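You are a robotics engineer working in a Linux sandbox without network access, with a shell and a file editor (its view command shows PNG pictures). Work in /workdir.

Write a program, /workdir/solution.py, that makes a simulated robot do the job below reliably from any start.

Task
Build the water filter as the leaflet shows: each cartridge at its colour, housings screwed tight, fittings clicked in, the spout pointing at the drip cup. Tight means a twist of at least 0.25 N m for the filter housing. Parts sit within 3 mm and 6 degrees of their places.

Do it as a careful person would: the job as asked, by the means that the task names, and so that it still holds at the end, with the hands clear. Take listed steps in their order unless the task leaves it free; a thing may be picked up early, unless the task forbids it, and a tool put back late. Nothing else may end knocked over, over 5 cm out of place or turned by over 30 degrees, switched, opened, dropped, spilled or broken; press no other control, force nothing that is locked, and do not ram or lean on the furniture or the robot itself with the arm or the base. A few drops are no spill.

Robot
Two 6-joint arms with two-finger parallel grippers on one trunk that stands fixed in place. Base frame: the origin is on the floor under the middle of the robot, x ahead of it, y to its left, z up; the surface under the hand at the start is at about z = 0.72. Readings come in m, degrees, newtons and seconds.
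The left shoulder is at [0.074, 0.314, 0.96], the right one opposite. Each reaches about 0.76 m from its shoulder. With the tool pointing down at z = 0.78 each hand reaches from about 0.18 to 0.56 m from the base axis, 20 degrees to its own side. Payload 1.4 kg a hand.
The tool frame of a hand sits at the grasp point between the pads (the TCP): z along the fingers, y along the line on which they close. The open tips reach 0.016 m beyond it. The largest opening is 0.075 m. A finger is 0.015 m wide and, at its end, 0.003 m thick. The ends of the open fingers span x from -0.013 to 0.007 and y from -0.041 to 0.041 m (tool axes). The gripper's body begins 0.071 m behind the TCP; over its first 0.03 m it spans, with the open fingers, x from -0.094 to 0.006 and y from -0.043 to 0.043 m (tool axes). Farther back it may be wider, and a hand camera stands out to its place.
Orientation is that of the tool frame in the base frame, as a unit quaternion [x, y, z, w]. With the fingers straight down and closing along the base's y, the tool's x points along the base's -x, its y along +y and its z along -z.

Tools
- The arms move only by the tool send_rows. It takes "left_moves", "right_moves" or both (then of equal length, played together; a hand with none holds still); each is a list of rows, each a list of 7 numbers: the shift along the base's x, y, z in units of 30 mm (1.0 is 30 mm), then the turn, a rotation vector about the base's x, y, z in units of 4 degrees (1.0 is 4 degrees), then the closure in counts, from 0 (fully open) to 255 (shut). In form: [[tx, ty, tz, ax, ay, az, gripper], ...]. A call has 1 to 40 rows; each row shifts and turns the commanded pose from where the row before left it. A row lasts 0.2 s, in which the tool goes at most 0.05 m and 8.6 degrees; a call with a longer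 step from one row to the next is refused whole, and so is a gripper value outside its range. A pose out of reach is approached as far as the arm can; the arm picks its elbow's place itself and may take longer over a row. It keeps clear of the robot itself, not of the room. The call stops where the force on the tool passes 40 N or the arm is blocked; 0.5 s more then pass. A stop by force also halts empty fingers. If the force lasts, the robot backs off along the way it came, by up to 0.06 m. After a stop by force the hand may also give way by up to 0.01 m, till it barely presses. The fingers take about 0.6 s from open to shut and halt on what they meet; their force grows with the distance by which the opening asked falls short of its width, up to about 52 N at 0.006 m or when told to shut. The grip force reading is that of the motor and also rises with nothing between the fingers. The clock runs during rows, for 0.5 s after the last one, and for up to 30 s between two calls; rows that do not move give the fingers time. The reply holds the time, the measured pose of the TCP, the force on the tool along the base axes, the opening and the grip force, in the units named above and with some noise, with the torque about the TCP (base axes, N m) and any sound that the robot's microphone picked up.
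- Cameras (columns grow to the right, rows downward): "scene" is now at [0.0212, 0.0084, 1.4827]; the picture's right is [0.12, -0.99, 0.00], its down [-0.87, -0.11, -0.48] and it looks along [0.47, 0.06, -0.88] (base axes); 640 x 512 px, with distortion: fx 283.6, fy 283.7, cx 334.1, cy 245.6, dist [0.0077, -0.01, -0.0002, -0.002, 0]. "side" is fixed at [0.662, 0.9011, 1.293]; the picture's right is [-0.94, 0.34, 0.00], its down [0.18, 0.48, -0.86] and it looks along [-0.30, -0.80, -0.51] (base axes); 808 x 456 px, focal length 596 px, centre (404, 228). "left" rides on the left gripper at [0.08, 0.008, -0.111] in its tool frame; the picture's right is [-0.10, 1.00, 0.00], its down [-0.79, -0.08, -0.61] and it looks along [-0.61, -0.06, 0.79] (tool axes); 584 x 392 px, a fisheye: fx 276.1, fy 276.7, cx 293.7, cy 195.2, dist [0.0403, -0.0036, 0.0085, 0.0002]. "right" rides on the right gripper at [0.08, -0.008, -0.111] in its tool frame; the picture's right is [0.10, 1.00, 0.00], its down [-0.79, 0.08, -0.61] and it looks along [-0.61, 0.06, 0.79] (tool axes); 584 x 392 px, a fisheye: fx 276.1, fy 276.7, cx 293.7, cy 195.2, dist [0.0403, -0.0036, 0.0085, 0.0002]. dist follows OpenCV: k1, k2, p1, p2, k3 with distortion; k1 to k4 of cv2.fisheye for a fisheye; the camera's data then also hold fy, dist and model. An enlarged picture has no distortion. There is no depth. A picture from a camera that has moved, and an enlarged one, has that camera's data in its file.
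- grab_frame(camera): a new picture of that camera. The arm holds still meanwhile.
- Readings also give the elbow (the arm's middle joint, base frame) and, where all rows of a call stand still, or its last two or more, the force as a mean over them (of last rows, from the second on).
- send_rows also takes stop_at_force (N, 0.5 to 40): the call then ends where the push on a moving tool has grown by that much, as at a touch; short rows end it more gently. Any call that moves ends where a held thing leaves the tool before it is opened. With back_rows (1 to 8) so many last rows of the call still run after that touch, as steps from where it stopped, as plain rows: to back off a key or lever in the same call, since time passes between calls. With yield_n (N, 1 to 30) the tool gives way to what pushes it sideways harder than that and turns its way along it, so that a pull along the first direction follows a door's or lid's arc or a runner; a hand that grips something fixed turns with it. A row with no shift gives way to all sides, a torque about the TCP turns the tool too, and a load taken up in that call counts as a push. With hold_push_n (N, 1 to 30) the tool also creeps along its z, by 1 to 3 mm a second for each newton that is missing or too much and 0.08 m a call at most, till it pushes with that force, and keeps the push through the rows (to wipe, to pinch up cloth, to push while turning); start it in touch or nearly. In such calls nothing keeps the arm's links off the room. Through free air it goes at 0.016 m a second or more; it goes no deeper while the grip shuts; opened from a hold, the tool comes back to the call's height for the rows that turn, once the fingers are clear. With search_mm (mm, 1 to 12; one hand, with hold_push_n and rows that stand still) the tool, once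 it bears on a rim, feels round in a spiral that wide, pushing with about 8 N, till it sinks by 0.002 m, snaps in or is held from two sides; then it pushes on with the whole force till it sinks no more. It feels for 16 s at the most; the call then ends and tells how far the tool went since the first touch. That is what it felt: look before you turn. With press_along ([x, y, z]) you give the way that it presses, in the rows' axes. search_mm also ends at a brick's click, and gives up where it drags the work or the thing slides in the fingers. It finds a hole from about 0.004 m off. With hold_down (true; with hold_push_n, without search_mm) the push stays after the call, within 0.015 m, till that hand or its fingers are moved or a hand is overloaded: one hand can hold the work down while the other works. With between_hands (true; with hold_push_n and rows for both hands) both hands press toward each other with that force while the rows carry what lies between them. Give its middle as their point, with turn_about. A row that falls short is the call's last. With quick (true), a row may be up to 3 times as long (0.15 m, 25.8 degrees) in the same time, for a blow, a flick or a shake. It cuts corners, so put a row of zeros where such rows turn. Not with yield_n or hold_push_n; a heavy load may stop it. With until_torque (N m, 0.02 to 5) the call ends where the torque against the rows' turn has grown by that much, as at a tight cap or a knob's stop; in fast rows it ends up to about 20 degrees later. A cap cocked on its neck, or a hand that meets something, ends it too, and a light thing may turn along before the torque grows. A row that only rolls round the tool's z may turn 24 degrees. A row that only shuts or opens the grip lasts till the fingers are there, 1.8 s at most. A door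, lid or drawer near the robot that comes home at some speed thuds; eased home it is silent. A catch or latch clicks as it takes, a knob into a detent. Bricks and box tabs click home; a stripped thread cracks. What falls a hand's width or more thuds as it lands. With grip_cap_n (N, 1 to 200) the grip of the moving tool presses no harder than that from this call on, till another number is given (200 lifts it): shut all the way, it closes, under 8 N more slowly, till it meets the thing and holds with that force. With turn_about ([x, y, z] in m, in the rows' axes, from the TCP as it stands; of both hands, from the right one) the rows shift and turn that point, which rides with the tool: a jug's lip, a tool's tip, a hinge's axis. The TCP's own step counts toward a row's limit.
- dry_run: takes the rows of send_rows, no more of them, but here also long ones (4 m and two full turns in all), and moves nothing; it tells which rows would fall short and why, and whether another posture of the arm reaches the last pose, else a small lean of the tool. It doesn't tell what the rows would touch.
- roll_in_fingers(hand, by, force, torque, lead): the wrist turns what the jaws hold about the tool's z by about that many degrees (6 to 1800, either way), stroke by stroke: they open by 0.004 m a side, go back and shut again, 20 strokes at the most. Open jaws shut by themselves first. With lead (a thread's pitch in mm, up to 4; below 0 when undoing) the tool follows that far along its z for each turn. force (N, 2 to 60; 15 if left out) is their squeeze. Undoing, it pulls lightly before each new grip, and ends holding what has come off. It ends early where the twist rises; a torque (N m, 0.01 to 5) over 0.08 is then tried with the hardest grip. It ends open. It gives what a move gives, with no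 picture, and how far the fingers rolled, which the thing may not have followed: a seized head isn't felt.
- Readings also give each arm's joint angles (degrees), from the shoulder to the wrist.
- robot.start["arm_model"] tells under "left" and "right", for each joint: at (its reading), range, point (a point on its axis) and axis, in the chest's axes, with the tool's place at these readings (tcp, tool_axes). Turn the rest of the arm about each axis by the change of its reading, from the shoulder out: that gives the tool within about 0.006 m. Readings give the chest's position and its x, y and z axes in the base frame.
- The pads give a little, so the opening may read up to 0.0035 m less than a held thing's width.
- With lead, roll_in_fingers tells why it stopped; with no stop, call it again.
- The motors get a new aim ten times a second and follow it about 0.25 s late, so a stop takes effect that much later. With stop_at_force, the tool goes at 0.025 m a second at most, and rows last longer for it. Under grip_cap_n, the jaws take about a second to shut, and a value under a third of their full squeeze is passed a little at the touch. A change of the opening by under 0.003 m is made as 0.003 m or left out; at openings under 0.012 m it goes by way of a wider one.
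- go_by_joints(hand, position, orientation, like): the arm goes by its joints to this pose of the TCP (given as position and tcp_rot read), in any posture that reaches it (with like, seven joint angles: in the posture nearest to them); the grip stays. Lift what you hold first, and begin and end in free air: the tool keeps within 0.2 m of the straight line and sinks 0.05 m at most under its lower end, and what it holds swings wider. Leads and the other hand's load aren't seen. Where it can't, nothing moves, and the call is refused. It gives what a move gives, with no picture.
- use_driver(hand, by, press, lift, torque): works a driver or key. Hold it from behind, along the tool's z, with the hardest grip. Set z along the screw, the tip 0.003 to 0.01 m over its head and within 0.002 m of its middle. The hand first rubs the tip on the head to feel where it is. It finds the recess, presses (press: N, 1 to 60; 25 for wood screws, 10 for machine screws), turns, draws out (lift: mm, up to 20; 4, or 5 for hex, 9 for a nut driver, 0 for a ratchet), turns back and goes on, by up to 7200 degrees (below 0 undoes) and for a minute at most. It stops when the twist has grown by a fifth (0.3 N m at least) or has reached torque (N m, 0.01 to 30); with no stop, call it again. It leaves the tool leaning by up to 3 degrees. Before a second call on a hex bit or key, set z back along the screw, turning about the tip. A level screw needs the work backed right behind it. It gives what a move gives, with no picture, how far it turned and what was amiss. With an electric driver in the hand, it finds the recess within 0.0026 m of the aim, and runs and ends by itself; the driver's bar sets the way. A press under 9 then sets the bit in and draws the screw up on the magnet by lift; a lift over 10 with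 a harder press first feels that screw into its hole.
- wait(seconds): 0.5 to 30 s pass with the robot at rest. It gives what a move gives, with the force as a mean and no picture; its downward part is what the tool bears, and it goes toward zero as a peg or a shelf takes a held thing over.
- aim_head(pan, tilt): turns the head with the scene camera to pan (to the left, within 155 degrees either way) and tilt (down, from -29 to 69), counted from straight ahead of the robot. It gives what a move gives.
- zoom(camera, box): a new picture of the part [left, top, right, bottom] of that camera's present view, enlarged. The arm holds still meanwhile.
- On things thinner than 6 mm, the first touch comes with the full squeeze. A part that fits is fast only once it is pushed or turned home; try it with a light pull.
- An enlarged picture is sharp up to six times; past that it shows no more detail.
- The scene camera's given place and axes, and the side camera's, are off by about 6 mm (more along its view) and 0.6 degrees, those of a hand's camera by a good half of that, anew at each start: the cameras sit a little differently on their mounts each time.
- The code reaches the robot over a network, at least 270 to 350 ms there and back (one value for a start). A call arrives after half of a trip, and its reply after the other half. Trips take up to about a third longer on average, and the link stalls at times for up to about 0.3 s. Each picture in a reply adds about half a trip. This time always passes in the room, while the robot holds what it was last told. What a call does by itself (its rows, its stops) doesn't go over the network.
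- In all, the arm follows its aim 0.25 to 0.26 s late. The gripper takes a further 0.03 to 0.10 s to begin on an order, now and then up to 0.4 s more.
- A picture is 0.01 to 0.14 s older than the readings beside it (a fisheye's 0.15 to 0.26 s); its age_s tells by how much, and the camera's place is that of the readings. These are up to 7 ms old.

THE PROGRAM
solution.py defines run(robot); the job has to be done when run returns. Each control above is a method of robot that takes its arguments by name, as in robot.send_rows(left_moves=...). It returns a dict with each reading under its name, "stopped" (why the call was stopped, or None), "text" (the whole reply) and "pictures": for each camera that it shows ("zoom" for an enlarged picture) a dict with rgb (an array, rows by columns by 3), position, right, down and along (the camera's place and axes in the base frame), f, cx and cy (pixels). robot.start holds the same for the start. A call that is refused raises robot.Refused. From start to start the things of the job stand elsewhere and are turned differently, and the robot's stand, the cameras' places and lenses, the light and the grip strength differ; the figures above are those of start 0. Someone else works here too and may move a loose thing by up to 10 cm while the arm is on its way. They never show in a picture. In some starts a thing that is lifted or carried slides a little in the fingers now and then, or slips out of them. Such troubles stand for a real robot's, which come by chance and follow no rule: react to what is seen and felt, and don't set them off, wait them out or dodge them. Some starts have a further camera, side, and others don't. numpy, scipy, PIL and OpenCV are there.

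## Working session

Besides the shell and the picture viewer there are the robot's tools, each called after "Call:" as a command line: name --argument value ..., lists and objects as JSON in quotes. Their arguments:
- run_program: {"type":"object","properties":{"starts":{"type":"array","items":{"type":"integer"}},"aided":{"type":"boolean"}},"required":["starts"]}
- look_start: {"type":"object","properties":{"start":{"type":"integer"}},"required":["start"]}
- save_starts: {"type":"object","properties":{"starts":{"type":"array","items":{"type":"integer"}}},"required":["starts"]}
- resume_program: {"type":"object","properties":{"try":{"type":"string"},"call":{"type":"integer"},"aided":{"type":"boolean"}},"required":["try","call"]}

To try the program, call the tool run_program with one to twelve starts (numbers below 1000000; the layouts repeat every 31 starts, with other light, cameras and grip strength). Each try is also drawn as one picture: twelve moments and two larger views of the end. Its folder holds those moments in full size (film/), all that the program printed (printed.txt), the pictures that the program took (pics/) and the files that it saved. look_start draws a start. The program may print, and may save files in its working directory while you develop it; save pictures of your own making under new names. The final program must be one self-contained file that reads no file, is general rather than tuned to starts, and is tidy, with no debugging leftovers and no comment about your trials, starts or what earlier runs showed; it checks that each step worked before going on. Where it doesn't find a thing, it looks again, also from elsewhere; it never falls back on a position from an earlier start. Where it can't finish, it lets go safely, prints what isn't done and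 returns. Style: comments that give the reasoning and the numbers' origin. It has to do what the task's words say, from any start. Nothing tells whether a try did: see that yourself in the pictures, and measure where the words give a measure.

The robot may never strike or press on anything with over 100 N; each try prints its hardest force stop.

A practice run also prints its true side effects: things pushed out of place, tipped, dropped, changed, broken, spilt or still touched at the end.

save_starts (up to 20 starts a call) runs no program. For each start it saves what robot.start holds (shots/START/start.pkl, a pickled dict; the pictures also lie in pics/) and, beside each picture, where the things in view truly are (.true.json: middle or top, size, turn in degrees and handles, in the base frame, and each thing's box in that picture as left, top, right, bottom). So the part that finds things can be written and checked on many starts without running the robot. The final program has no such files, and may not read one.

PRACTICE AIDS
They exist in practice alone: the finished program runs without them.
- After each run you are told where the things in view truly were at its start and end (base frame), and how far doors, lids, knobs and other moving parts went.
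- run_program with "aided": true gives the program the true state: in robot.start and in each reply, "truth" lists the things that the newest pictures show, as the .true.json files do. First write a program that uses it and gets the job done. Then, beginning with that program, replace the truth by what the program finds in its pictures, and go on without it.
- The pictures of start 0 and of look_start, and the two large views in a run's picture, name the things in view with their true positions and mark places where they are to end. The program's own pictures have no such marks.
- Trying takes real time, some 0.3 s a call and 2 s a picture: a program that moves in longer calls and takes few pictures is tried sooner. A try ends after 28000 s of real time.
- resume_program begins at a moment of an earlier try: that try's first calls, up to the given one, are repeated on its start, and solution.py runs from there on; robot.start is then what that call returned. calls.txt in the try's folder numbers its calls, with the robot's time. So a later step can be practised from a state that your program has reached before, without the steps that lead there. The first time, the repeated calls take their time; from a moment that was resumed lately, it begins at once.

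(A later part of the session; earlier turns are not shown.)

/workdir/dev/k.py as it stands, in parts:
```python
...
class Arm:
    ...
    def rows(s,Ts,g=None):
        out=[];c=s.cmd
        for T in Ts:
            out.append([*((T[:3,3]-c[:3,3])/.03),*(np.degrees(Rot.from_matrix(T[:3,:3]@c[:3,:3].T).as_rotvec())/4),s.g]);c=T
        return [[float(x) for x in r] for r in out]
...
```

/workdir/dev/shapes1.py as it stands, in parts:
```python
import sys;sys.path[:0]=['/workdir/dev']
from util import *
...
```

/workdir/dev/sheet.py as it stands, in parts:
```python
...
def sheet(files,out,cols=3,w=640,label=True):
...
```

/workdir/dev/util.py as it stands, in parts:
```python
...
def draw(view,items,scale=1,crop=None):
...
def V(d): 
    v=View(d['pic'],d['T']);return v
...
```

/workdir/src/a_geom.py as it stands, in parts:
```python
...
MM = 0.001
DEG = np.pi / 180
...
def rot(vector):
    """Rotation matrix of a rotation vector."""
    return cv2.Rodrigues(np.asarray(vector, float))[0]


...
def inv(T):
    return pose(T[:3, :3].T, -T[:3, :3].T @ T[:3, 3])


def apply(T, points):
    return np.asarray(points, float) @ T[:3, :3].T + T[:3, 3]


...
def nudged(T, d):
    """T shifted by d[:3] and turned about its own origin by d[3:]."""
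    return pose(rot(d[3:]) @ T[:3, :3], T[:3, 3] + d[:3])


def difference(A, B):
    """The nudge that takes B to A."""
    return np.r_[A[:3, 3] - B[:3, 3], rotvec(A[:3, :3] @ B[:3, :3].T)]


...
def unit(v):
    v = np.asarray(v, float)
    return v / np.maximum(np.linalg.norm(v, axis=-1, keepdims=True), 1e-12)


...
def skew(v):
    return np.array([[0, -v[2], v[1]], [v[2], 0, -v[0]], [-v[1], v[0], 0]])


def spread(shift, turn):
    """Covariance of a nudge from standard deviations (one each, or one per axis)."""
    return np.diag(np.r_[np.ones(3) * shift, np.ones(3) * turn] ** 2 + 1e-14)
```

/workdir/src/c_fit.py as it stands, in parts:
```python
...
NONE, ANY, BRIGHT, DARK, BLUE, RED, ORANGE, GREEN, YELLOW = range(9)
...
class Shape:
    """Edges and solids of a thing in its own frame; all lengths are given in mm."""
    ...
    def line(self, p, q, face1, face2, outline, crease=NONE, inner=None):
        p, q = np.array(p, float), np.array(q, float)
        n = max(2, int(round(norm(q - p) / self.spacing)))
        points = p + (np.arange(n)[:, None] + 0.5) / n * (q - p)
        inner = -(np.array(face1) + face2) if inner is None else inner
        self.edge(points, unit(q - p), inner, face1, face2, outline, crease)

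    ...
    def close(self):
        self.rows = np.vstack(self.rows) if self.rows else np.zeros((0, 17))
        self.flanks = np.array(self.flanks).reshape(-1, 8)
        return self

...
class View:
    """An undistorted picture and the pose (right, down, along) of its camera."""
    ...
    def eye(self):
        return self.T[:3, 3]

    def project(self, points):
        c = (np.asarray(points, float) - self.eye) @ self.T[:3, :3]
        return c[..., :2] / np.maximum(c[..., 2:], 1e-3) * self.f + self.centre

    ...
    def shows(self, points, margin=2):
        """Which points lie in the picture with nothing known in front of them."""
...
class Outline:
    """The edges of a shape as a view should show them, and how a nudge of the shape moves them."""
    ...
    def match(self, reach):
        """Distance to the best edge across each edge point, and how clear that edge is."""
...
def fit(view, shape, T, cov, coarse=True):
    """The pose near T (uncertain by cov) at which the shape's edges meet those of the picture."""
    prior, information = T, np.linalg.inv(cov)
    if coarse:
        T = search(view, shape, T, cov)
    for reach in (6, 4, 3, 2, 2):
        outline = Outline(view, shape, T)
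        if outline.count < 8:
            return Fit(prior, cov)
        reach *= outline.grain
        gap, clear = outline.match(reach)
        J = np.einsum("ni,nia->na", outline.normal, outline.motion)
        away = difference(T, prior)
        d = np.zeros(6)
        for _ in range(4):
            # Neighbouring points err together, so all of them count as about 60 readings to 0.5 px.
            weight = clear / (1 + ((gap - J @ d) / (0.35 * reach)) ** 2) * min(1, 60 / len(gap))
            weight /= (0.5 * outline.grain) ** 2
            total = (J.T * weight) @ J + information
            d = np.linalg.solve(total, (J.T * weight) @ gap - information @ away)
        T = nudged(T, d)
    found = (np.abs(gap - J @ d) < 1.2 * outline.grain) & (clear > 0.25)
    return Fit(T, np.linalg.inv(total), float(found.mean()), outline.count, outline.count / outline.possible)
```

View /workdir/pics/s.png

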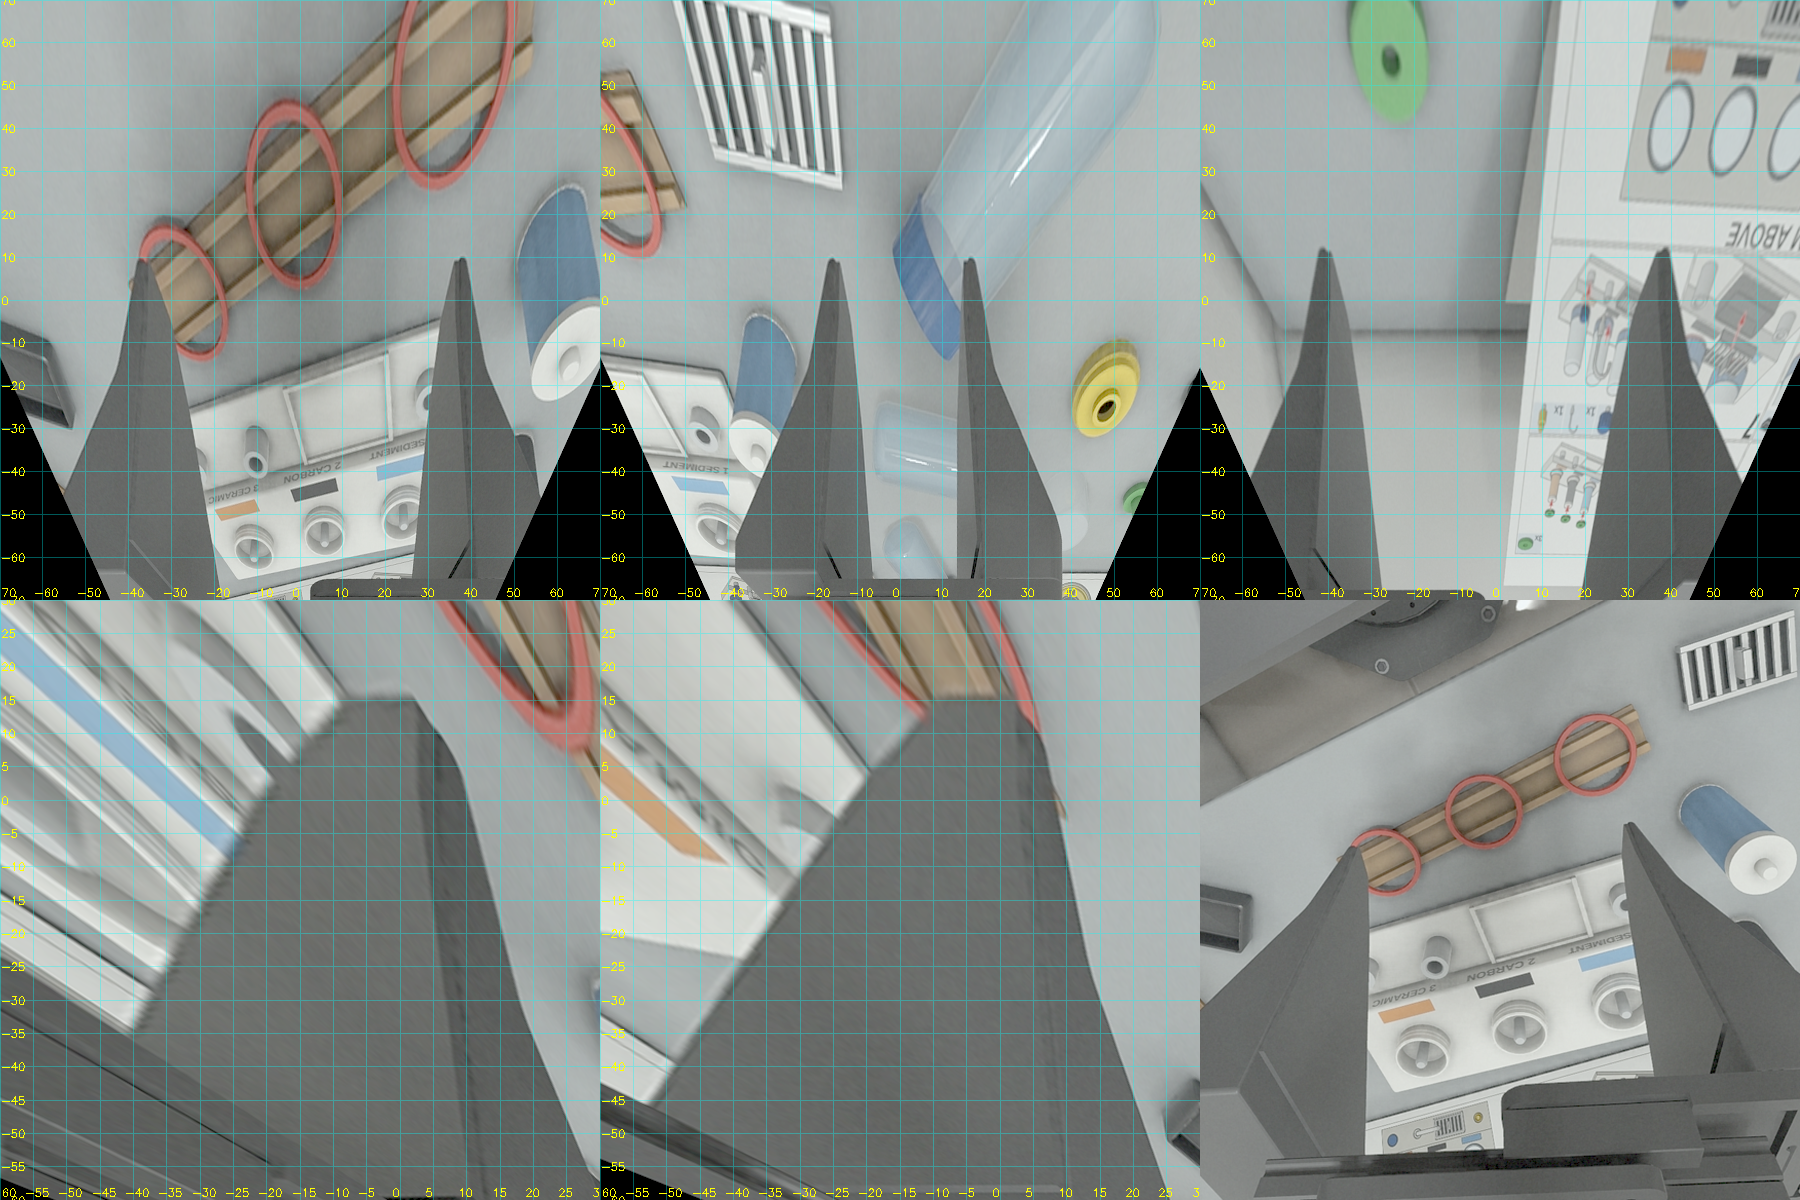

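```bash
cd /workdir && cat > /tmp/a.py <<'E'
import sys;sys.path[:0]=['/workdir/dev']
from shapes1 import *
def fingers(p,o):
    p=NS(**p);s=Shape(2);h=o/MM/2+p.d
    for k in (1,-1):
        def L(a,b,inner): s.line(np.multiply(a,[1,k,1]),np.multiply(b,[1,k,1]),unit([.6,0,-.8]),unit([.6,0,-.8]),NONE,DARK,np.multiply(inner,[1,k,1]))
        L((p.xb0,h,14),(p.xb1,h,-20),(0,1,0))
        L((3,h+p.t0,12),(5,h+p.t1,-10),(0,-1,0));L((5,h+p.t2,-22),(6,h+p.t3,-42),(0,-1,0))
        s.spacing=.4;L((p.xt,h+.3,16),(p.xt,h+1.9,16),(0,0,-1));s.spacing=2
    return s.close()
p=dict(d=0,xb0=-11.5,xb1=-34,t0=3,t1=7,t2=10,t3=19,xt=-10);names=[k for k in p if k!='xt']
hands=[]
for f in sorted(glob.glob('runs/012_*/log.pkl')):
    L=pickle.load(open(f,'rb'))
    for h in ('left','right'):
        ds=[d for d in L['fingers'] if d['hand']==h];vs=[View(d['pic'],inv(d['tcp'])@d['T']) for d in ds]
        M=np.eye(6);M[:3,3:]=-skew(-vs[0].eye);cov=M@spread(3.5*MM,.4*DEG)@M.T
        hands.append([vs,[d['opening'] for d in ds],fit(vs[0],fingers(p,.075),np.eye(4),cov).T,cov])
for reach in (10,8,6,4,3,2,2):
    H=np.eye(len(names))*.01;g=np.zeros(len(names));res=[]
    for hd in hands:
        vs,os_,T,cov=hd;info=np.linalg.inv(cov);Js=[];Ps=[];gs=[];ws=[]
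        for v,o in zip(vs,os_):
            ol=Outline(v,fingers(p,o),T);gap,clear=ol.match(reach);Js.append(np.einsum('ni,nia->na',ol.normal,ol.motion));gs.append(gap);ws.append(clear/(1+(gap/(.35*reach))**2))
            Ps.append(np.stack([((v.project(apply(T,fingers({**p,k:p[k]+.001},o).rows[ol.index,:3]))-ol.pixels)*ol.normal).sum(1)/.001 for k in names],1))
        J,Jp,gap,w=map(np.concatenate,(Js,Ps,gs,ws));A=(J.T*w)@J+info;d=np.linalg.solve(A,(J.T*w)@gap-info@difference(T,np.eye(4)))
        Bm=(J.T*w)@Jp;H+=(Jp.T*w)@Jp-Bm.T@np.linalg.solve(A,Bm);g+=(Jp.T*w)@gap-Bm.T@d;hd[2]=nudged(T,d);res.append(np.median(abs(gap)))
    for k,x in zip(names,np.linalg.solve(H,g)): p[k]+=float(x)
print({k:round(v,2) for k,v in p.items()},np.mean(res),np.max(res))
D=np.array([difference(h[2],np.eye(4)) for h in hands])/np.repeat([MM,DEG],3);print(D.mean(0),D.std(0))
E=np.array([[ (difference(fit(v,fingers(p,o),np.eye(4),h[3]).T,h[2])[:3]/MM) for v,o in zip(h[0],h[1])] for h in hands]);print(E.mean(0),E.std(0),abs(E).max(0))
sheet([draw(h[0][k],[(fingers(p,h[1][k]),h[2])],2,1.1) for h in hands[:3] for k in (0,1)],'pics/s.png',3,600)
E
python3 /tmp/a.py
```

```text
{'d': 0.33, 'xb0': -8.77, 'xb1': -32.67, 't0': 3.59, 't1': 6.17, 't2': 10.19, 't3': 17.68, 'xt': -10} 0.3966577716637403 0.4642345532774925
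[ 1.557  0.318  1.431 -0.032  0.48   0.078] [2.623 1.86  2.848 0.128 0.221 0.18 ]
[[ 0.049 -0.028  0.168]
 [-0.369 -0.001  0.643]
 [ 0.039 -0.036  0.053]] [[0.059 0.081 0.112]
 [0.441 0.091 1.113]
 [0.052 0.082 0.103]] [[0.191 0.178 0.412]
 [2.223 0.209 5.489]
 [0.151 0.192 0.312]]
```

View /workdir/pics/s.png

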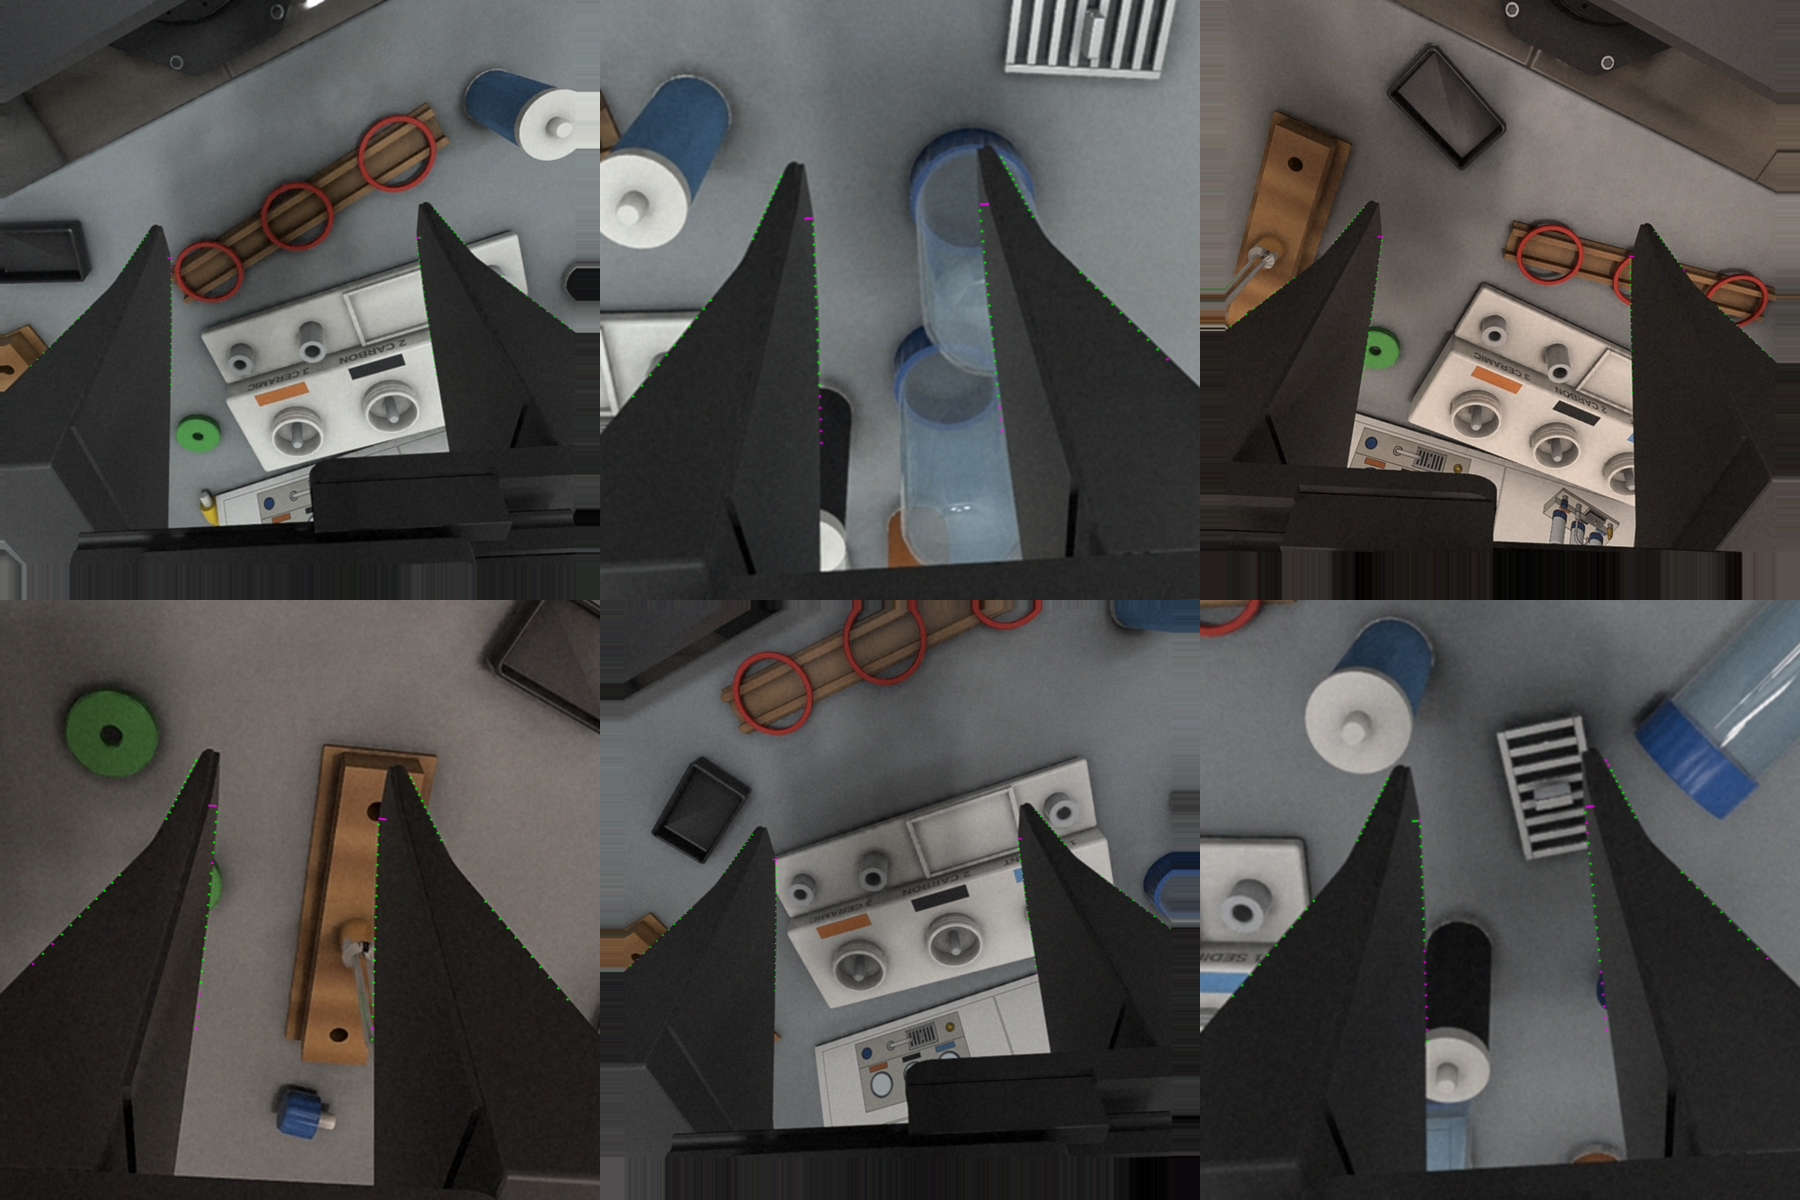

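```bash
cd /workdir && sed -i "s/p=dict(d=0,xb0=-11.5,xb1=-34,t0=3,t1=7,t2=10,t3=19,xt=-10);names=\[k for k in p if k!='xt'\]/p=dict(d=0.3,xb0=-9,xb1=-33,t0=3.6,t1=6.2,t2=10.2,t3=17.7,xt=3.5);names=list(p)/; s/s.spacing=.4;L((p.xt,h+.3,16),(p.xt,h+1.9,16)/s.spacing=.25;L((p.xt,h+.8,16),(p.xt,h+2.05,16)/; s/L((p.xb0,h,14),(p.xb1,h,-20)/L((p.xb0,h,13),(p.xb1,h,-20)/" /tmp/a.py && python3 /tmp/a.py
```

```text
{'d': 0.29, 'xb0': -8.49, 'xb1': -31.95, 't0': 3.49, 't1': 6.07, 't2': 9.9, 't3': 17.46, 'xt': 1.69} 0.37814117735251784 0.42483167350292206
[ 1.564  0.325  2.557 -0.031  0.555  0.086] [2.626 1.858 2.864 0.125 0.229 0.184]
[[ 0.011 -0.003 -0.158]
 [-0.46  -0.002  0.739]
 [ 0.011 -0.028 -0.311]] [[0.056 0.08  0.166]
 [0.307 0.103 0.547]
 [0.046 0.057 0.082]] [[0.169 0.262 0.515]
 [1.584 0.237 2.717]
 [0.131 0.216 0.541]]
```

```bash
cd /workdir && sed -i "s/if d\['hand'\]==h\]/if d['hand']==h and d['opening']>.07]/; s/for reach in (10,8,6,4,3,2,2)/for reach in (10,8,6,4,4,3,3,3,2,2,2)/; s/np.eye(len(names))\*.01/np.eye(len(names))*.001/; /^sheet/d" /tmp/a.py && python3 /tmp/a.py
```

```text
{'d': 2.05, 'xb0': -18.0, 'xb1': -39.62, 't0': 3.87, 't1': 6.16, 't2': 11.01, 't3': 18.27, 'xt': 5.26} 0.3068345557160986 0.40884988382458687
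[-0.12   0.322 -0.214 -0.045 -0.034  0.073] [2.701 1.763 2.952 0.179 0.208 0.232]
[[-0.062  0.05  -0.027]
 [-0.091 -0.014 -0.118]] [[0.057 0.117 0.105]
 [0.047 0.05  0.087]] [[0.193 0.499 0.243]
 [0.187 0.131 0.307]]
```

```bash
cd /workdir && sed -i "s/names=list(p)/names=[k for k in p if k!='d']/" /tmp/a.py && python3 /tmp/a.py
```

```text
{'d': 0.3, 'xb0': -11.73, 'xb1': -34.73, 't0': 3.23, 't1': 5.52, 't2': 9.49, 't3': 16.78, 'xt': 2.42} 0.22989801653117561 0.3024638220667839
[ 2.598  0.311 -0.077 -0.049  0.052  0.066] [2.602 1.863 2.843 0.173 0.221 0.177]
[[-0.005  0.012  0.089]
 [-0.013 -0.014 -0.022]] [[0.044 0.026 0.089]
 [0.041 0.033 0.08 ]] [[0.122 0.065 0.302]
 [0.107 0.117 0.264]]
```

```bash
cd /workdir && cat > /tmp/a.py <<'E'
import sys;sys.path[:0]=['/workdir/dev']
from shapes1 import *
import collections
A=collections.defaultdict(list);rng=np.random.default_rng(0)
for f in sorted(glob.glob('runs/012_*/log.pkl')):
    L=pickle.load(open(f,'rb'));B=L['base']
    for h in ('left','right'):
        vs=[V(d) for d in L['views'] if d['hand']==h]
        def samp(P):
            o=[]
            for v in vs:
                c=(P-v.eye)@v.T[:3,:3];ok=v.shows(P)&(c[:,1]/c[:,2]<-.13);u=v.project(P[ok]).round().astype(int);o.append(v.log[u[:,1],u[:,0]])
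            return np.concatenate(o)
        P=rng.uniform([.22,-.42,.72],[.55,.5,.72],(3000,3));tab=np.median(samp(P),0);A['tableabs'].append(tab[None]);A['table'].append(samp(P)[::30]-tab)
        def add(n,P): A[n].append(samp(np.atleast_2d(P))-tab)
        for x,n in ((-.088,'lblue'),(0,'lblack'),(.088,'lorange')): add(n,apply(B,[x,-.01,.036]))
        add('white',apply(B,[[-.044,.05,.036],[.044,.05,.036]]))
        for t in L['truth']:
            c=np.array(t['centre']);n=t['name']
            if 'ring' in n: add('ring',c+[[.0265,0,0],[-.0265,0,0]]);add('wood',c+[0,0,-.01])
            elif 'disc' in n: add('disc',c+[[.014,0,.005],[-.014,0,.005]])
            elif 'cartridge' in n: add(n[:6],c+[0,0,-.03]);add('cap',c+[.01,0,.046])
            elif 'housing' in n and t['tilt']>30: a=rot(Z*t['yaw']*DEG)@X;add('barrel',c);add('collar',c-a*.054)
            elif 'housing' in n: add('barrelup',c+[0,0,.02])
            elif 'nipple' in n or 'cup' in n or 'grid' in n: add(n,c)
for n,x in A.items():
    x=np.concatenate(x);F=np.stack([x[:,0]-x[:,1],x[:,2]-x[:,1],x.mean(1)],1);print('%-13s'%n,len(x),'R-G',np.percentile(F[:,0],[10,50,90]).round(2),'B-G',np.percentile(F[:,1],[10,50,90]).round(2),'L',np.percentile(F[:,2],[10,50,90]).round(2))
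E
python3 /tmp/a.py
```

```text
tableabs      24 R-G [-0.05 -0.01  0.02] B-G [-0.06  0.    0.01] L [4.69 4.82 4.9 ]
table         3887 R-G [-0.04 -0.    0.05] B-G [-0.08 -0.    0.03] L [-0.46 -0.01  0.36]
lblue         37 R-G [-0.33 -0.3  -0.28] B-G [0.22 0.24 0.26] L [-0.14  0.12  0.21]
lblack        55 R-G [-0.02  0.01  0.04] B-G [-0.03  0.01  0.04] L [-1.02 -0.72 -0.62]
lorange       46 R-G [0.42 0.45 0.48] B-G [-0.49 -0.45 -0.42] L [-0.27 -0.08  0.05]
white         117 R-G [0.   0.03 0.04] B-G [-0.05 -0.03 -0.01] L [0.38 0.52 0.6 ]
ring          272 R-G [0.32 0.84 0.97] B-G [-0.12 -0.07 -0.01] L [-0.66 -0.35 -0.22]
wood          151 R-G [0.19 0.23 0.26] B-G [-0.33 -0.27 -0.21] L [-0.34 -0.19 -0.04]
sedime        33 R-G [-0.32 -0.29 -0.27] B-G [0.22 0.24 0.26] L [-0.67 -0.54 -0.42]
cap           96 R-G [0.02 0.03 0.04] B-G [-0.05 -0.04 -0.03] L [0.19 0.37 0.53]
disc          217 R-G [-0.54 -0.5  -0.45] B-G [-0.6  -0.55 -0.49] L [-0.42 -0.21 -0.08]
carbon        41 R-G [-0.02  0.01  0.05] B-G [-0.03  0.02  0.08] L [-1.43 -1.3  -1.13]
cerami        44 R-G [0.33 0.46 0.49] B-G [-0.48 -0.45 -0.27] L [-0.79 -0.57 -0.35]
drip cup      38 R-G [-0.01  0.02  0.04] B-G [-0.02  0.01  0.03] L [-0.95 -0.72 -0.12]
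drip grid     34 R-G [-0.02  0.01  0.03] B-G [-0.02 -0.01  0.02] L [-0.59 -0.09  0.52]
barrelup      25 R-G [-0.15 -0.12 -0.09] B-G [0.06 0.08 0.09] L [-0.16 -0.05  0.05]
barrel        76 R-G [-0.12 -0.09 -0.06] B-G [0.04 0.06 0.08] L [0.01 0.11 0.21]
collar        71 R-G [-0.37 -0.08 -0.03] B-G [0.02 0.06 0.41] L [-0.53 -0.13  0.08]
inlet nipple  38 R-G [0.14 0.16 0.19] B-G [-1.02 -0.89 -0.7 ] L [-0.24  0.02  0.16]
```

```bash
cd /workdir && ls && wc -l src/*.py dev/*.py
```

```text
dev
kin0.py
lay.py
pics
runs
shots
solution.py
src
start0
   84 src/a_geom.py
   96 src/b_kin.py
  296 src/c_fit.py
   32 src/d_shapes.py
  265 src/e_arm.py
   11 dev/build.py
   17 dev/errm.py
   37 dev/errm2.py
   40 dev/fitbase.py
    6 dev/hooks.py
  101 dev/k.py
   18 dev/lay.py
   77 dev/shapes1.py
   21 dev/sheet.py
   76 dev/util.py
   43 dev/x1.py
   61 dev/x2.py
 1281 total
```

```bash
cd /workdir && cat src/a_geom.py src/b_kin.py
```

```text
import cv2
import numpy as np
from scipy.spatial.transform import Rotation

MM = 0.001
DEG = np.pi / 180
X, Y, Z = np.eye(3)


def rot(vector):
    """Rotation matrix of a rotation vector."""
    return cv2.Rodrigues(np.asarray(vector, float))[0]


def rotvec(R):
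    return Rotation.from_matrix(R).as_rotvec()


def pose(R=None, p=(0, 0, 0)):
    T = np.eye(4)
    if R is not None:
        T[:3, :3] = R
    T[:3, 3] = p
    return T


def inv(T):
    return pose(T[:3, :3].T, -T[:3, :3].T @ T[:3, 3])


def apply(T, points):
    return np.asarray(points, float) @ T[:3, :3].T + T[:3, 3]


def shifted(T, d):
    return pose(T[:3, :3], T[:3, 3] + d)


def turned(T, vector, about):
    """T turned by a rotation vector about a point."""
    R = rot(vector)
    return pose(R @ T[:3, :3], about + R @ (T[:3, 3] - about))


def nudged(T, d):
    """T shifted by d[:3] and turned about its own origin by d[3:]."""
    return pose(rot(d[3:]) @ T[:3, :3], T[:3, 3] + d[:3])


def difference(A, B):
    """The nudge that takes B to A."""
    return np.r_[A[:3, 3] - B[:3, 3], rotvec(A[:3, :3] @ B[:3, :3].T)]


def norm(v):
    return float(np.linalg.norm(v))


def unit(v):
    v = np.asarray(v, float)
    return v / np.maximum(np.linalg.norm(v, axis=-1, keepdims=True), 1e-12)


def swing(a, b):
    """The shortest rotation vector that takes direction a to direction b."""
    axis = np.cross(a, b)
    return unit(axis) * np.arctan2(norm(axis), np.dot(a, b))


def wrap(angle, period=2 * np.pi):
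    return (angle + period / 2) % period - period / 2


def heading(v):
    return float(np.arctan2(v[1], v[0]))


def skew(v):
    return np.array([[0, -v[2], v[1]], [v[2], 0, -v[0]], [-v[1], v[0], 0]])


def spread(shift, turn):
    """Covariance of a nudge from standard deviations (one each, or one per axis)."""
    return np.diag(np.r_[np.ones(3) * shift, np.ones(3) * turn] ** 2 + 1e-14)
from a_geom import *

# ----------------------------------------------------------------------------------------------
# Kinematics (link lengths and ranges from robot.start["arm_model"], the same for both arms)
# ----------------------------------------------------------------------------------------------
# Angles: waist, shoulder, elbow, wrist pitch, wrist yaw, roll; all zero with the upper arm upright
# and the forearm and tool pointing ahead. Every function takes stacks of angles or poses.
SIDE = {"left": 1.0, "right": -1.0}
AXES = (2, 1, 1, 1, 2, 0)
LINKS = np.array([[.02, 0, 0], [0, 0, .264], [.245, 0, .06], [.074, 0, 0], [0, 0, 0], [.1663, 0, -.044]])
TOOL = np.array([[0, 0, 1.0], [0, 1, 0], [-1, 0, 0]])
# The elbow is straight at -76 degrees and the wrist locks at a yaw of 90: both ranges stop short.
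LOW = np.array([-140, -88, -58, -88, -82, -118]) * DEG
HIGH = np.array([140, 118, 85, 88, 82, 118]) * DEG


def waist(hand):
    return np.array([0.06, 0.3 * SIDE[hand], 0.96])


def spin(axis, angle):
    """Rotation matrices about a coordinate axis."""
    angle = np.asarray(angle, float)
    R = np.zeros(angle.shape + (3, 3))
    i, j = (axis + 1) % 3, (axis + 2) % 3
    R[..., axis, axis] = 1
    R[..., i, i] = R[..., j, j] = np.cos(angle)
    R[..., j, i] = np.sin(angle)
    R[..., i, j] = -R[..., j, i]
    return R


def poses(R, p):
    shape = np.broadcast_shapes(np.shape(R)[:-2], np.shape(p)[:-1])
    T = np.zeros(shape + (4, 4))
    T[..., :3, :3], T[..., :3, 3], T[..., 3, 3] = R, p, 1
    return T


def chain(hand, q):
    """Tool pose, and each joint's place and frame."""
    q = np.asarray(q, float)
    p, R = np.broadcast_to(waist(hand), q.shape[:-1] + (3,)), np.eye(3)
    places, frames = [], []
    for k in range(6):
        R = R @ spin(AXES[k], q[..., k])
        places.append(p)
        frames.append(R)
        p = p + R @ LINKS[k]
    return poses(R @ TOOL, p), np.stack(places, -2), np.stack(frames, -3)


def forward(hand, q):
    return chain(hand, q)[0]


def backward(hand, T):
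    """Joint angles for a tool pose, with the elbow up; NaN where it is out of reach."""
    R = T[..., :3, :3] @ TOOL.T
    wrist = T[..., :3, 3] - R @ LINKS[5] - waist(hand)
    q0 = np.arctan2(wrist[..., 1], wrist[..., 0])
    M = spin(2, -q0) @ R
    pitch = np.arctan2(-M[..., 2, 0], M[..., 0, 0])
    r = np.hypot(wrist[..., 0], wrist[..., 1]) - LINKS[0, 0] - LINKS[3, 0] * np.cos(pitch)
    z = wrist[..., 2] + LINKS[3, 0] * np.sin(pitch)
    d, upper, fore = np.hypot(r, z), norm(LINKS[1]), norm(LINKS[2])
    with np.errstate(invalid="ignore"):
        q1 = np.arctan2(r, z) - np.arccos((d * d + upper ** 2 - fore ** 2) / (2 * d * upper))
        bend = np.arccos((d * d - upper ** 2 - fore ** 2) / (2 * upper * fore))
    q2 = bend - np.arctan2(LINKS[2, 0], LINKS[2, 2])
    return np.stack([q0, q1, q2, wrap(pitch - q1 - q2), np.arcsin(np.clip(M[..., 1, 0], -1, 1)),
                     np.arctan2(-M[..., 1, 2], M[..., 1, 1])], -1)


def jacobian(hand, q, point):
    """Shift of a point riding with the tool, and the tool's turn, for a turn of each joint."""
    _, places, frames = chain(hand, q)
    axes = frames[np.arange(6), :, AXES]
    return np.vstack([np.cross(axes, point - places).T, axes.T])


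def weight_torques(hand, q):
    """Rough torque of the arm's own weight on each joint (N m); only its shape over q matters."""
    T, places, frames = chain(hand, q)
    axes = frames[np.arange(6), :, AXES]
    torques = np.zeros(6)
    for centre, mass, last in (((places[1] + places[2]) / 2, 1.1, 1), ((places[2] + places[3]) / 2, 0.7, 2),
                               (places[4], 0.45, 3), ((places[5] + T[:3, 3]) / 2, 1.0, 5)):
        lever = centre - places[:last + 1]
        torques[:last + 1] -= 9.81 * mass * (axes[:last + 1, 0] * lever[:, 1] - axes[:last + 1, 1] * lever[:, 0])
    return torques


def attitude(bearing, lean, roll=0.0):
    """The tool pointing down, leant toward a bearing (the camera goes low), then rolled."""
    return spin(2, bearing) @ spin(1, np.pi / 2 - np.asarray(lean)) @ TOOL @ spin(2, roll)
```

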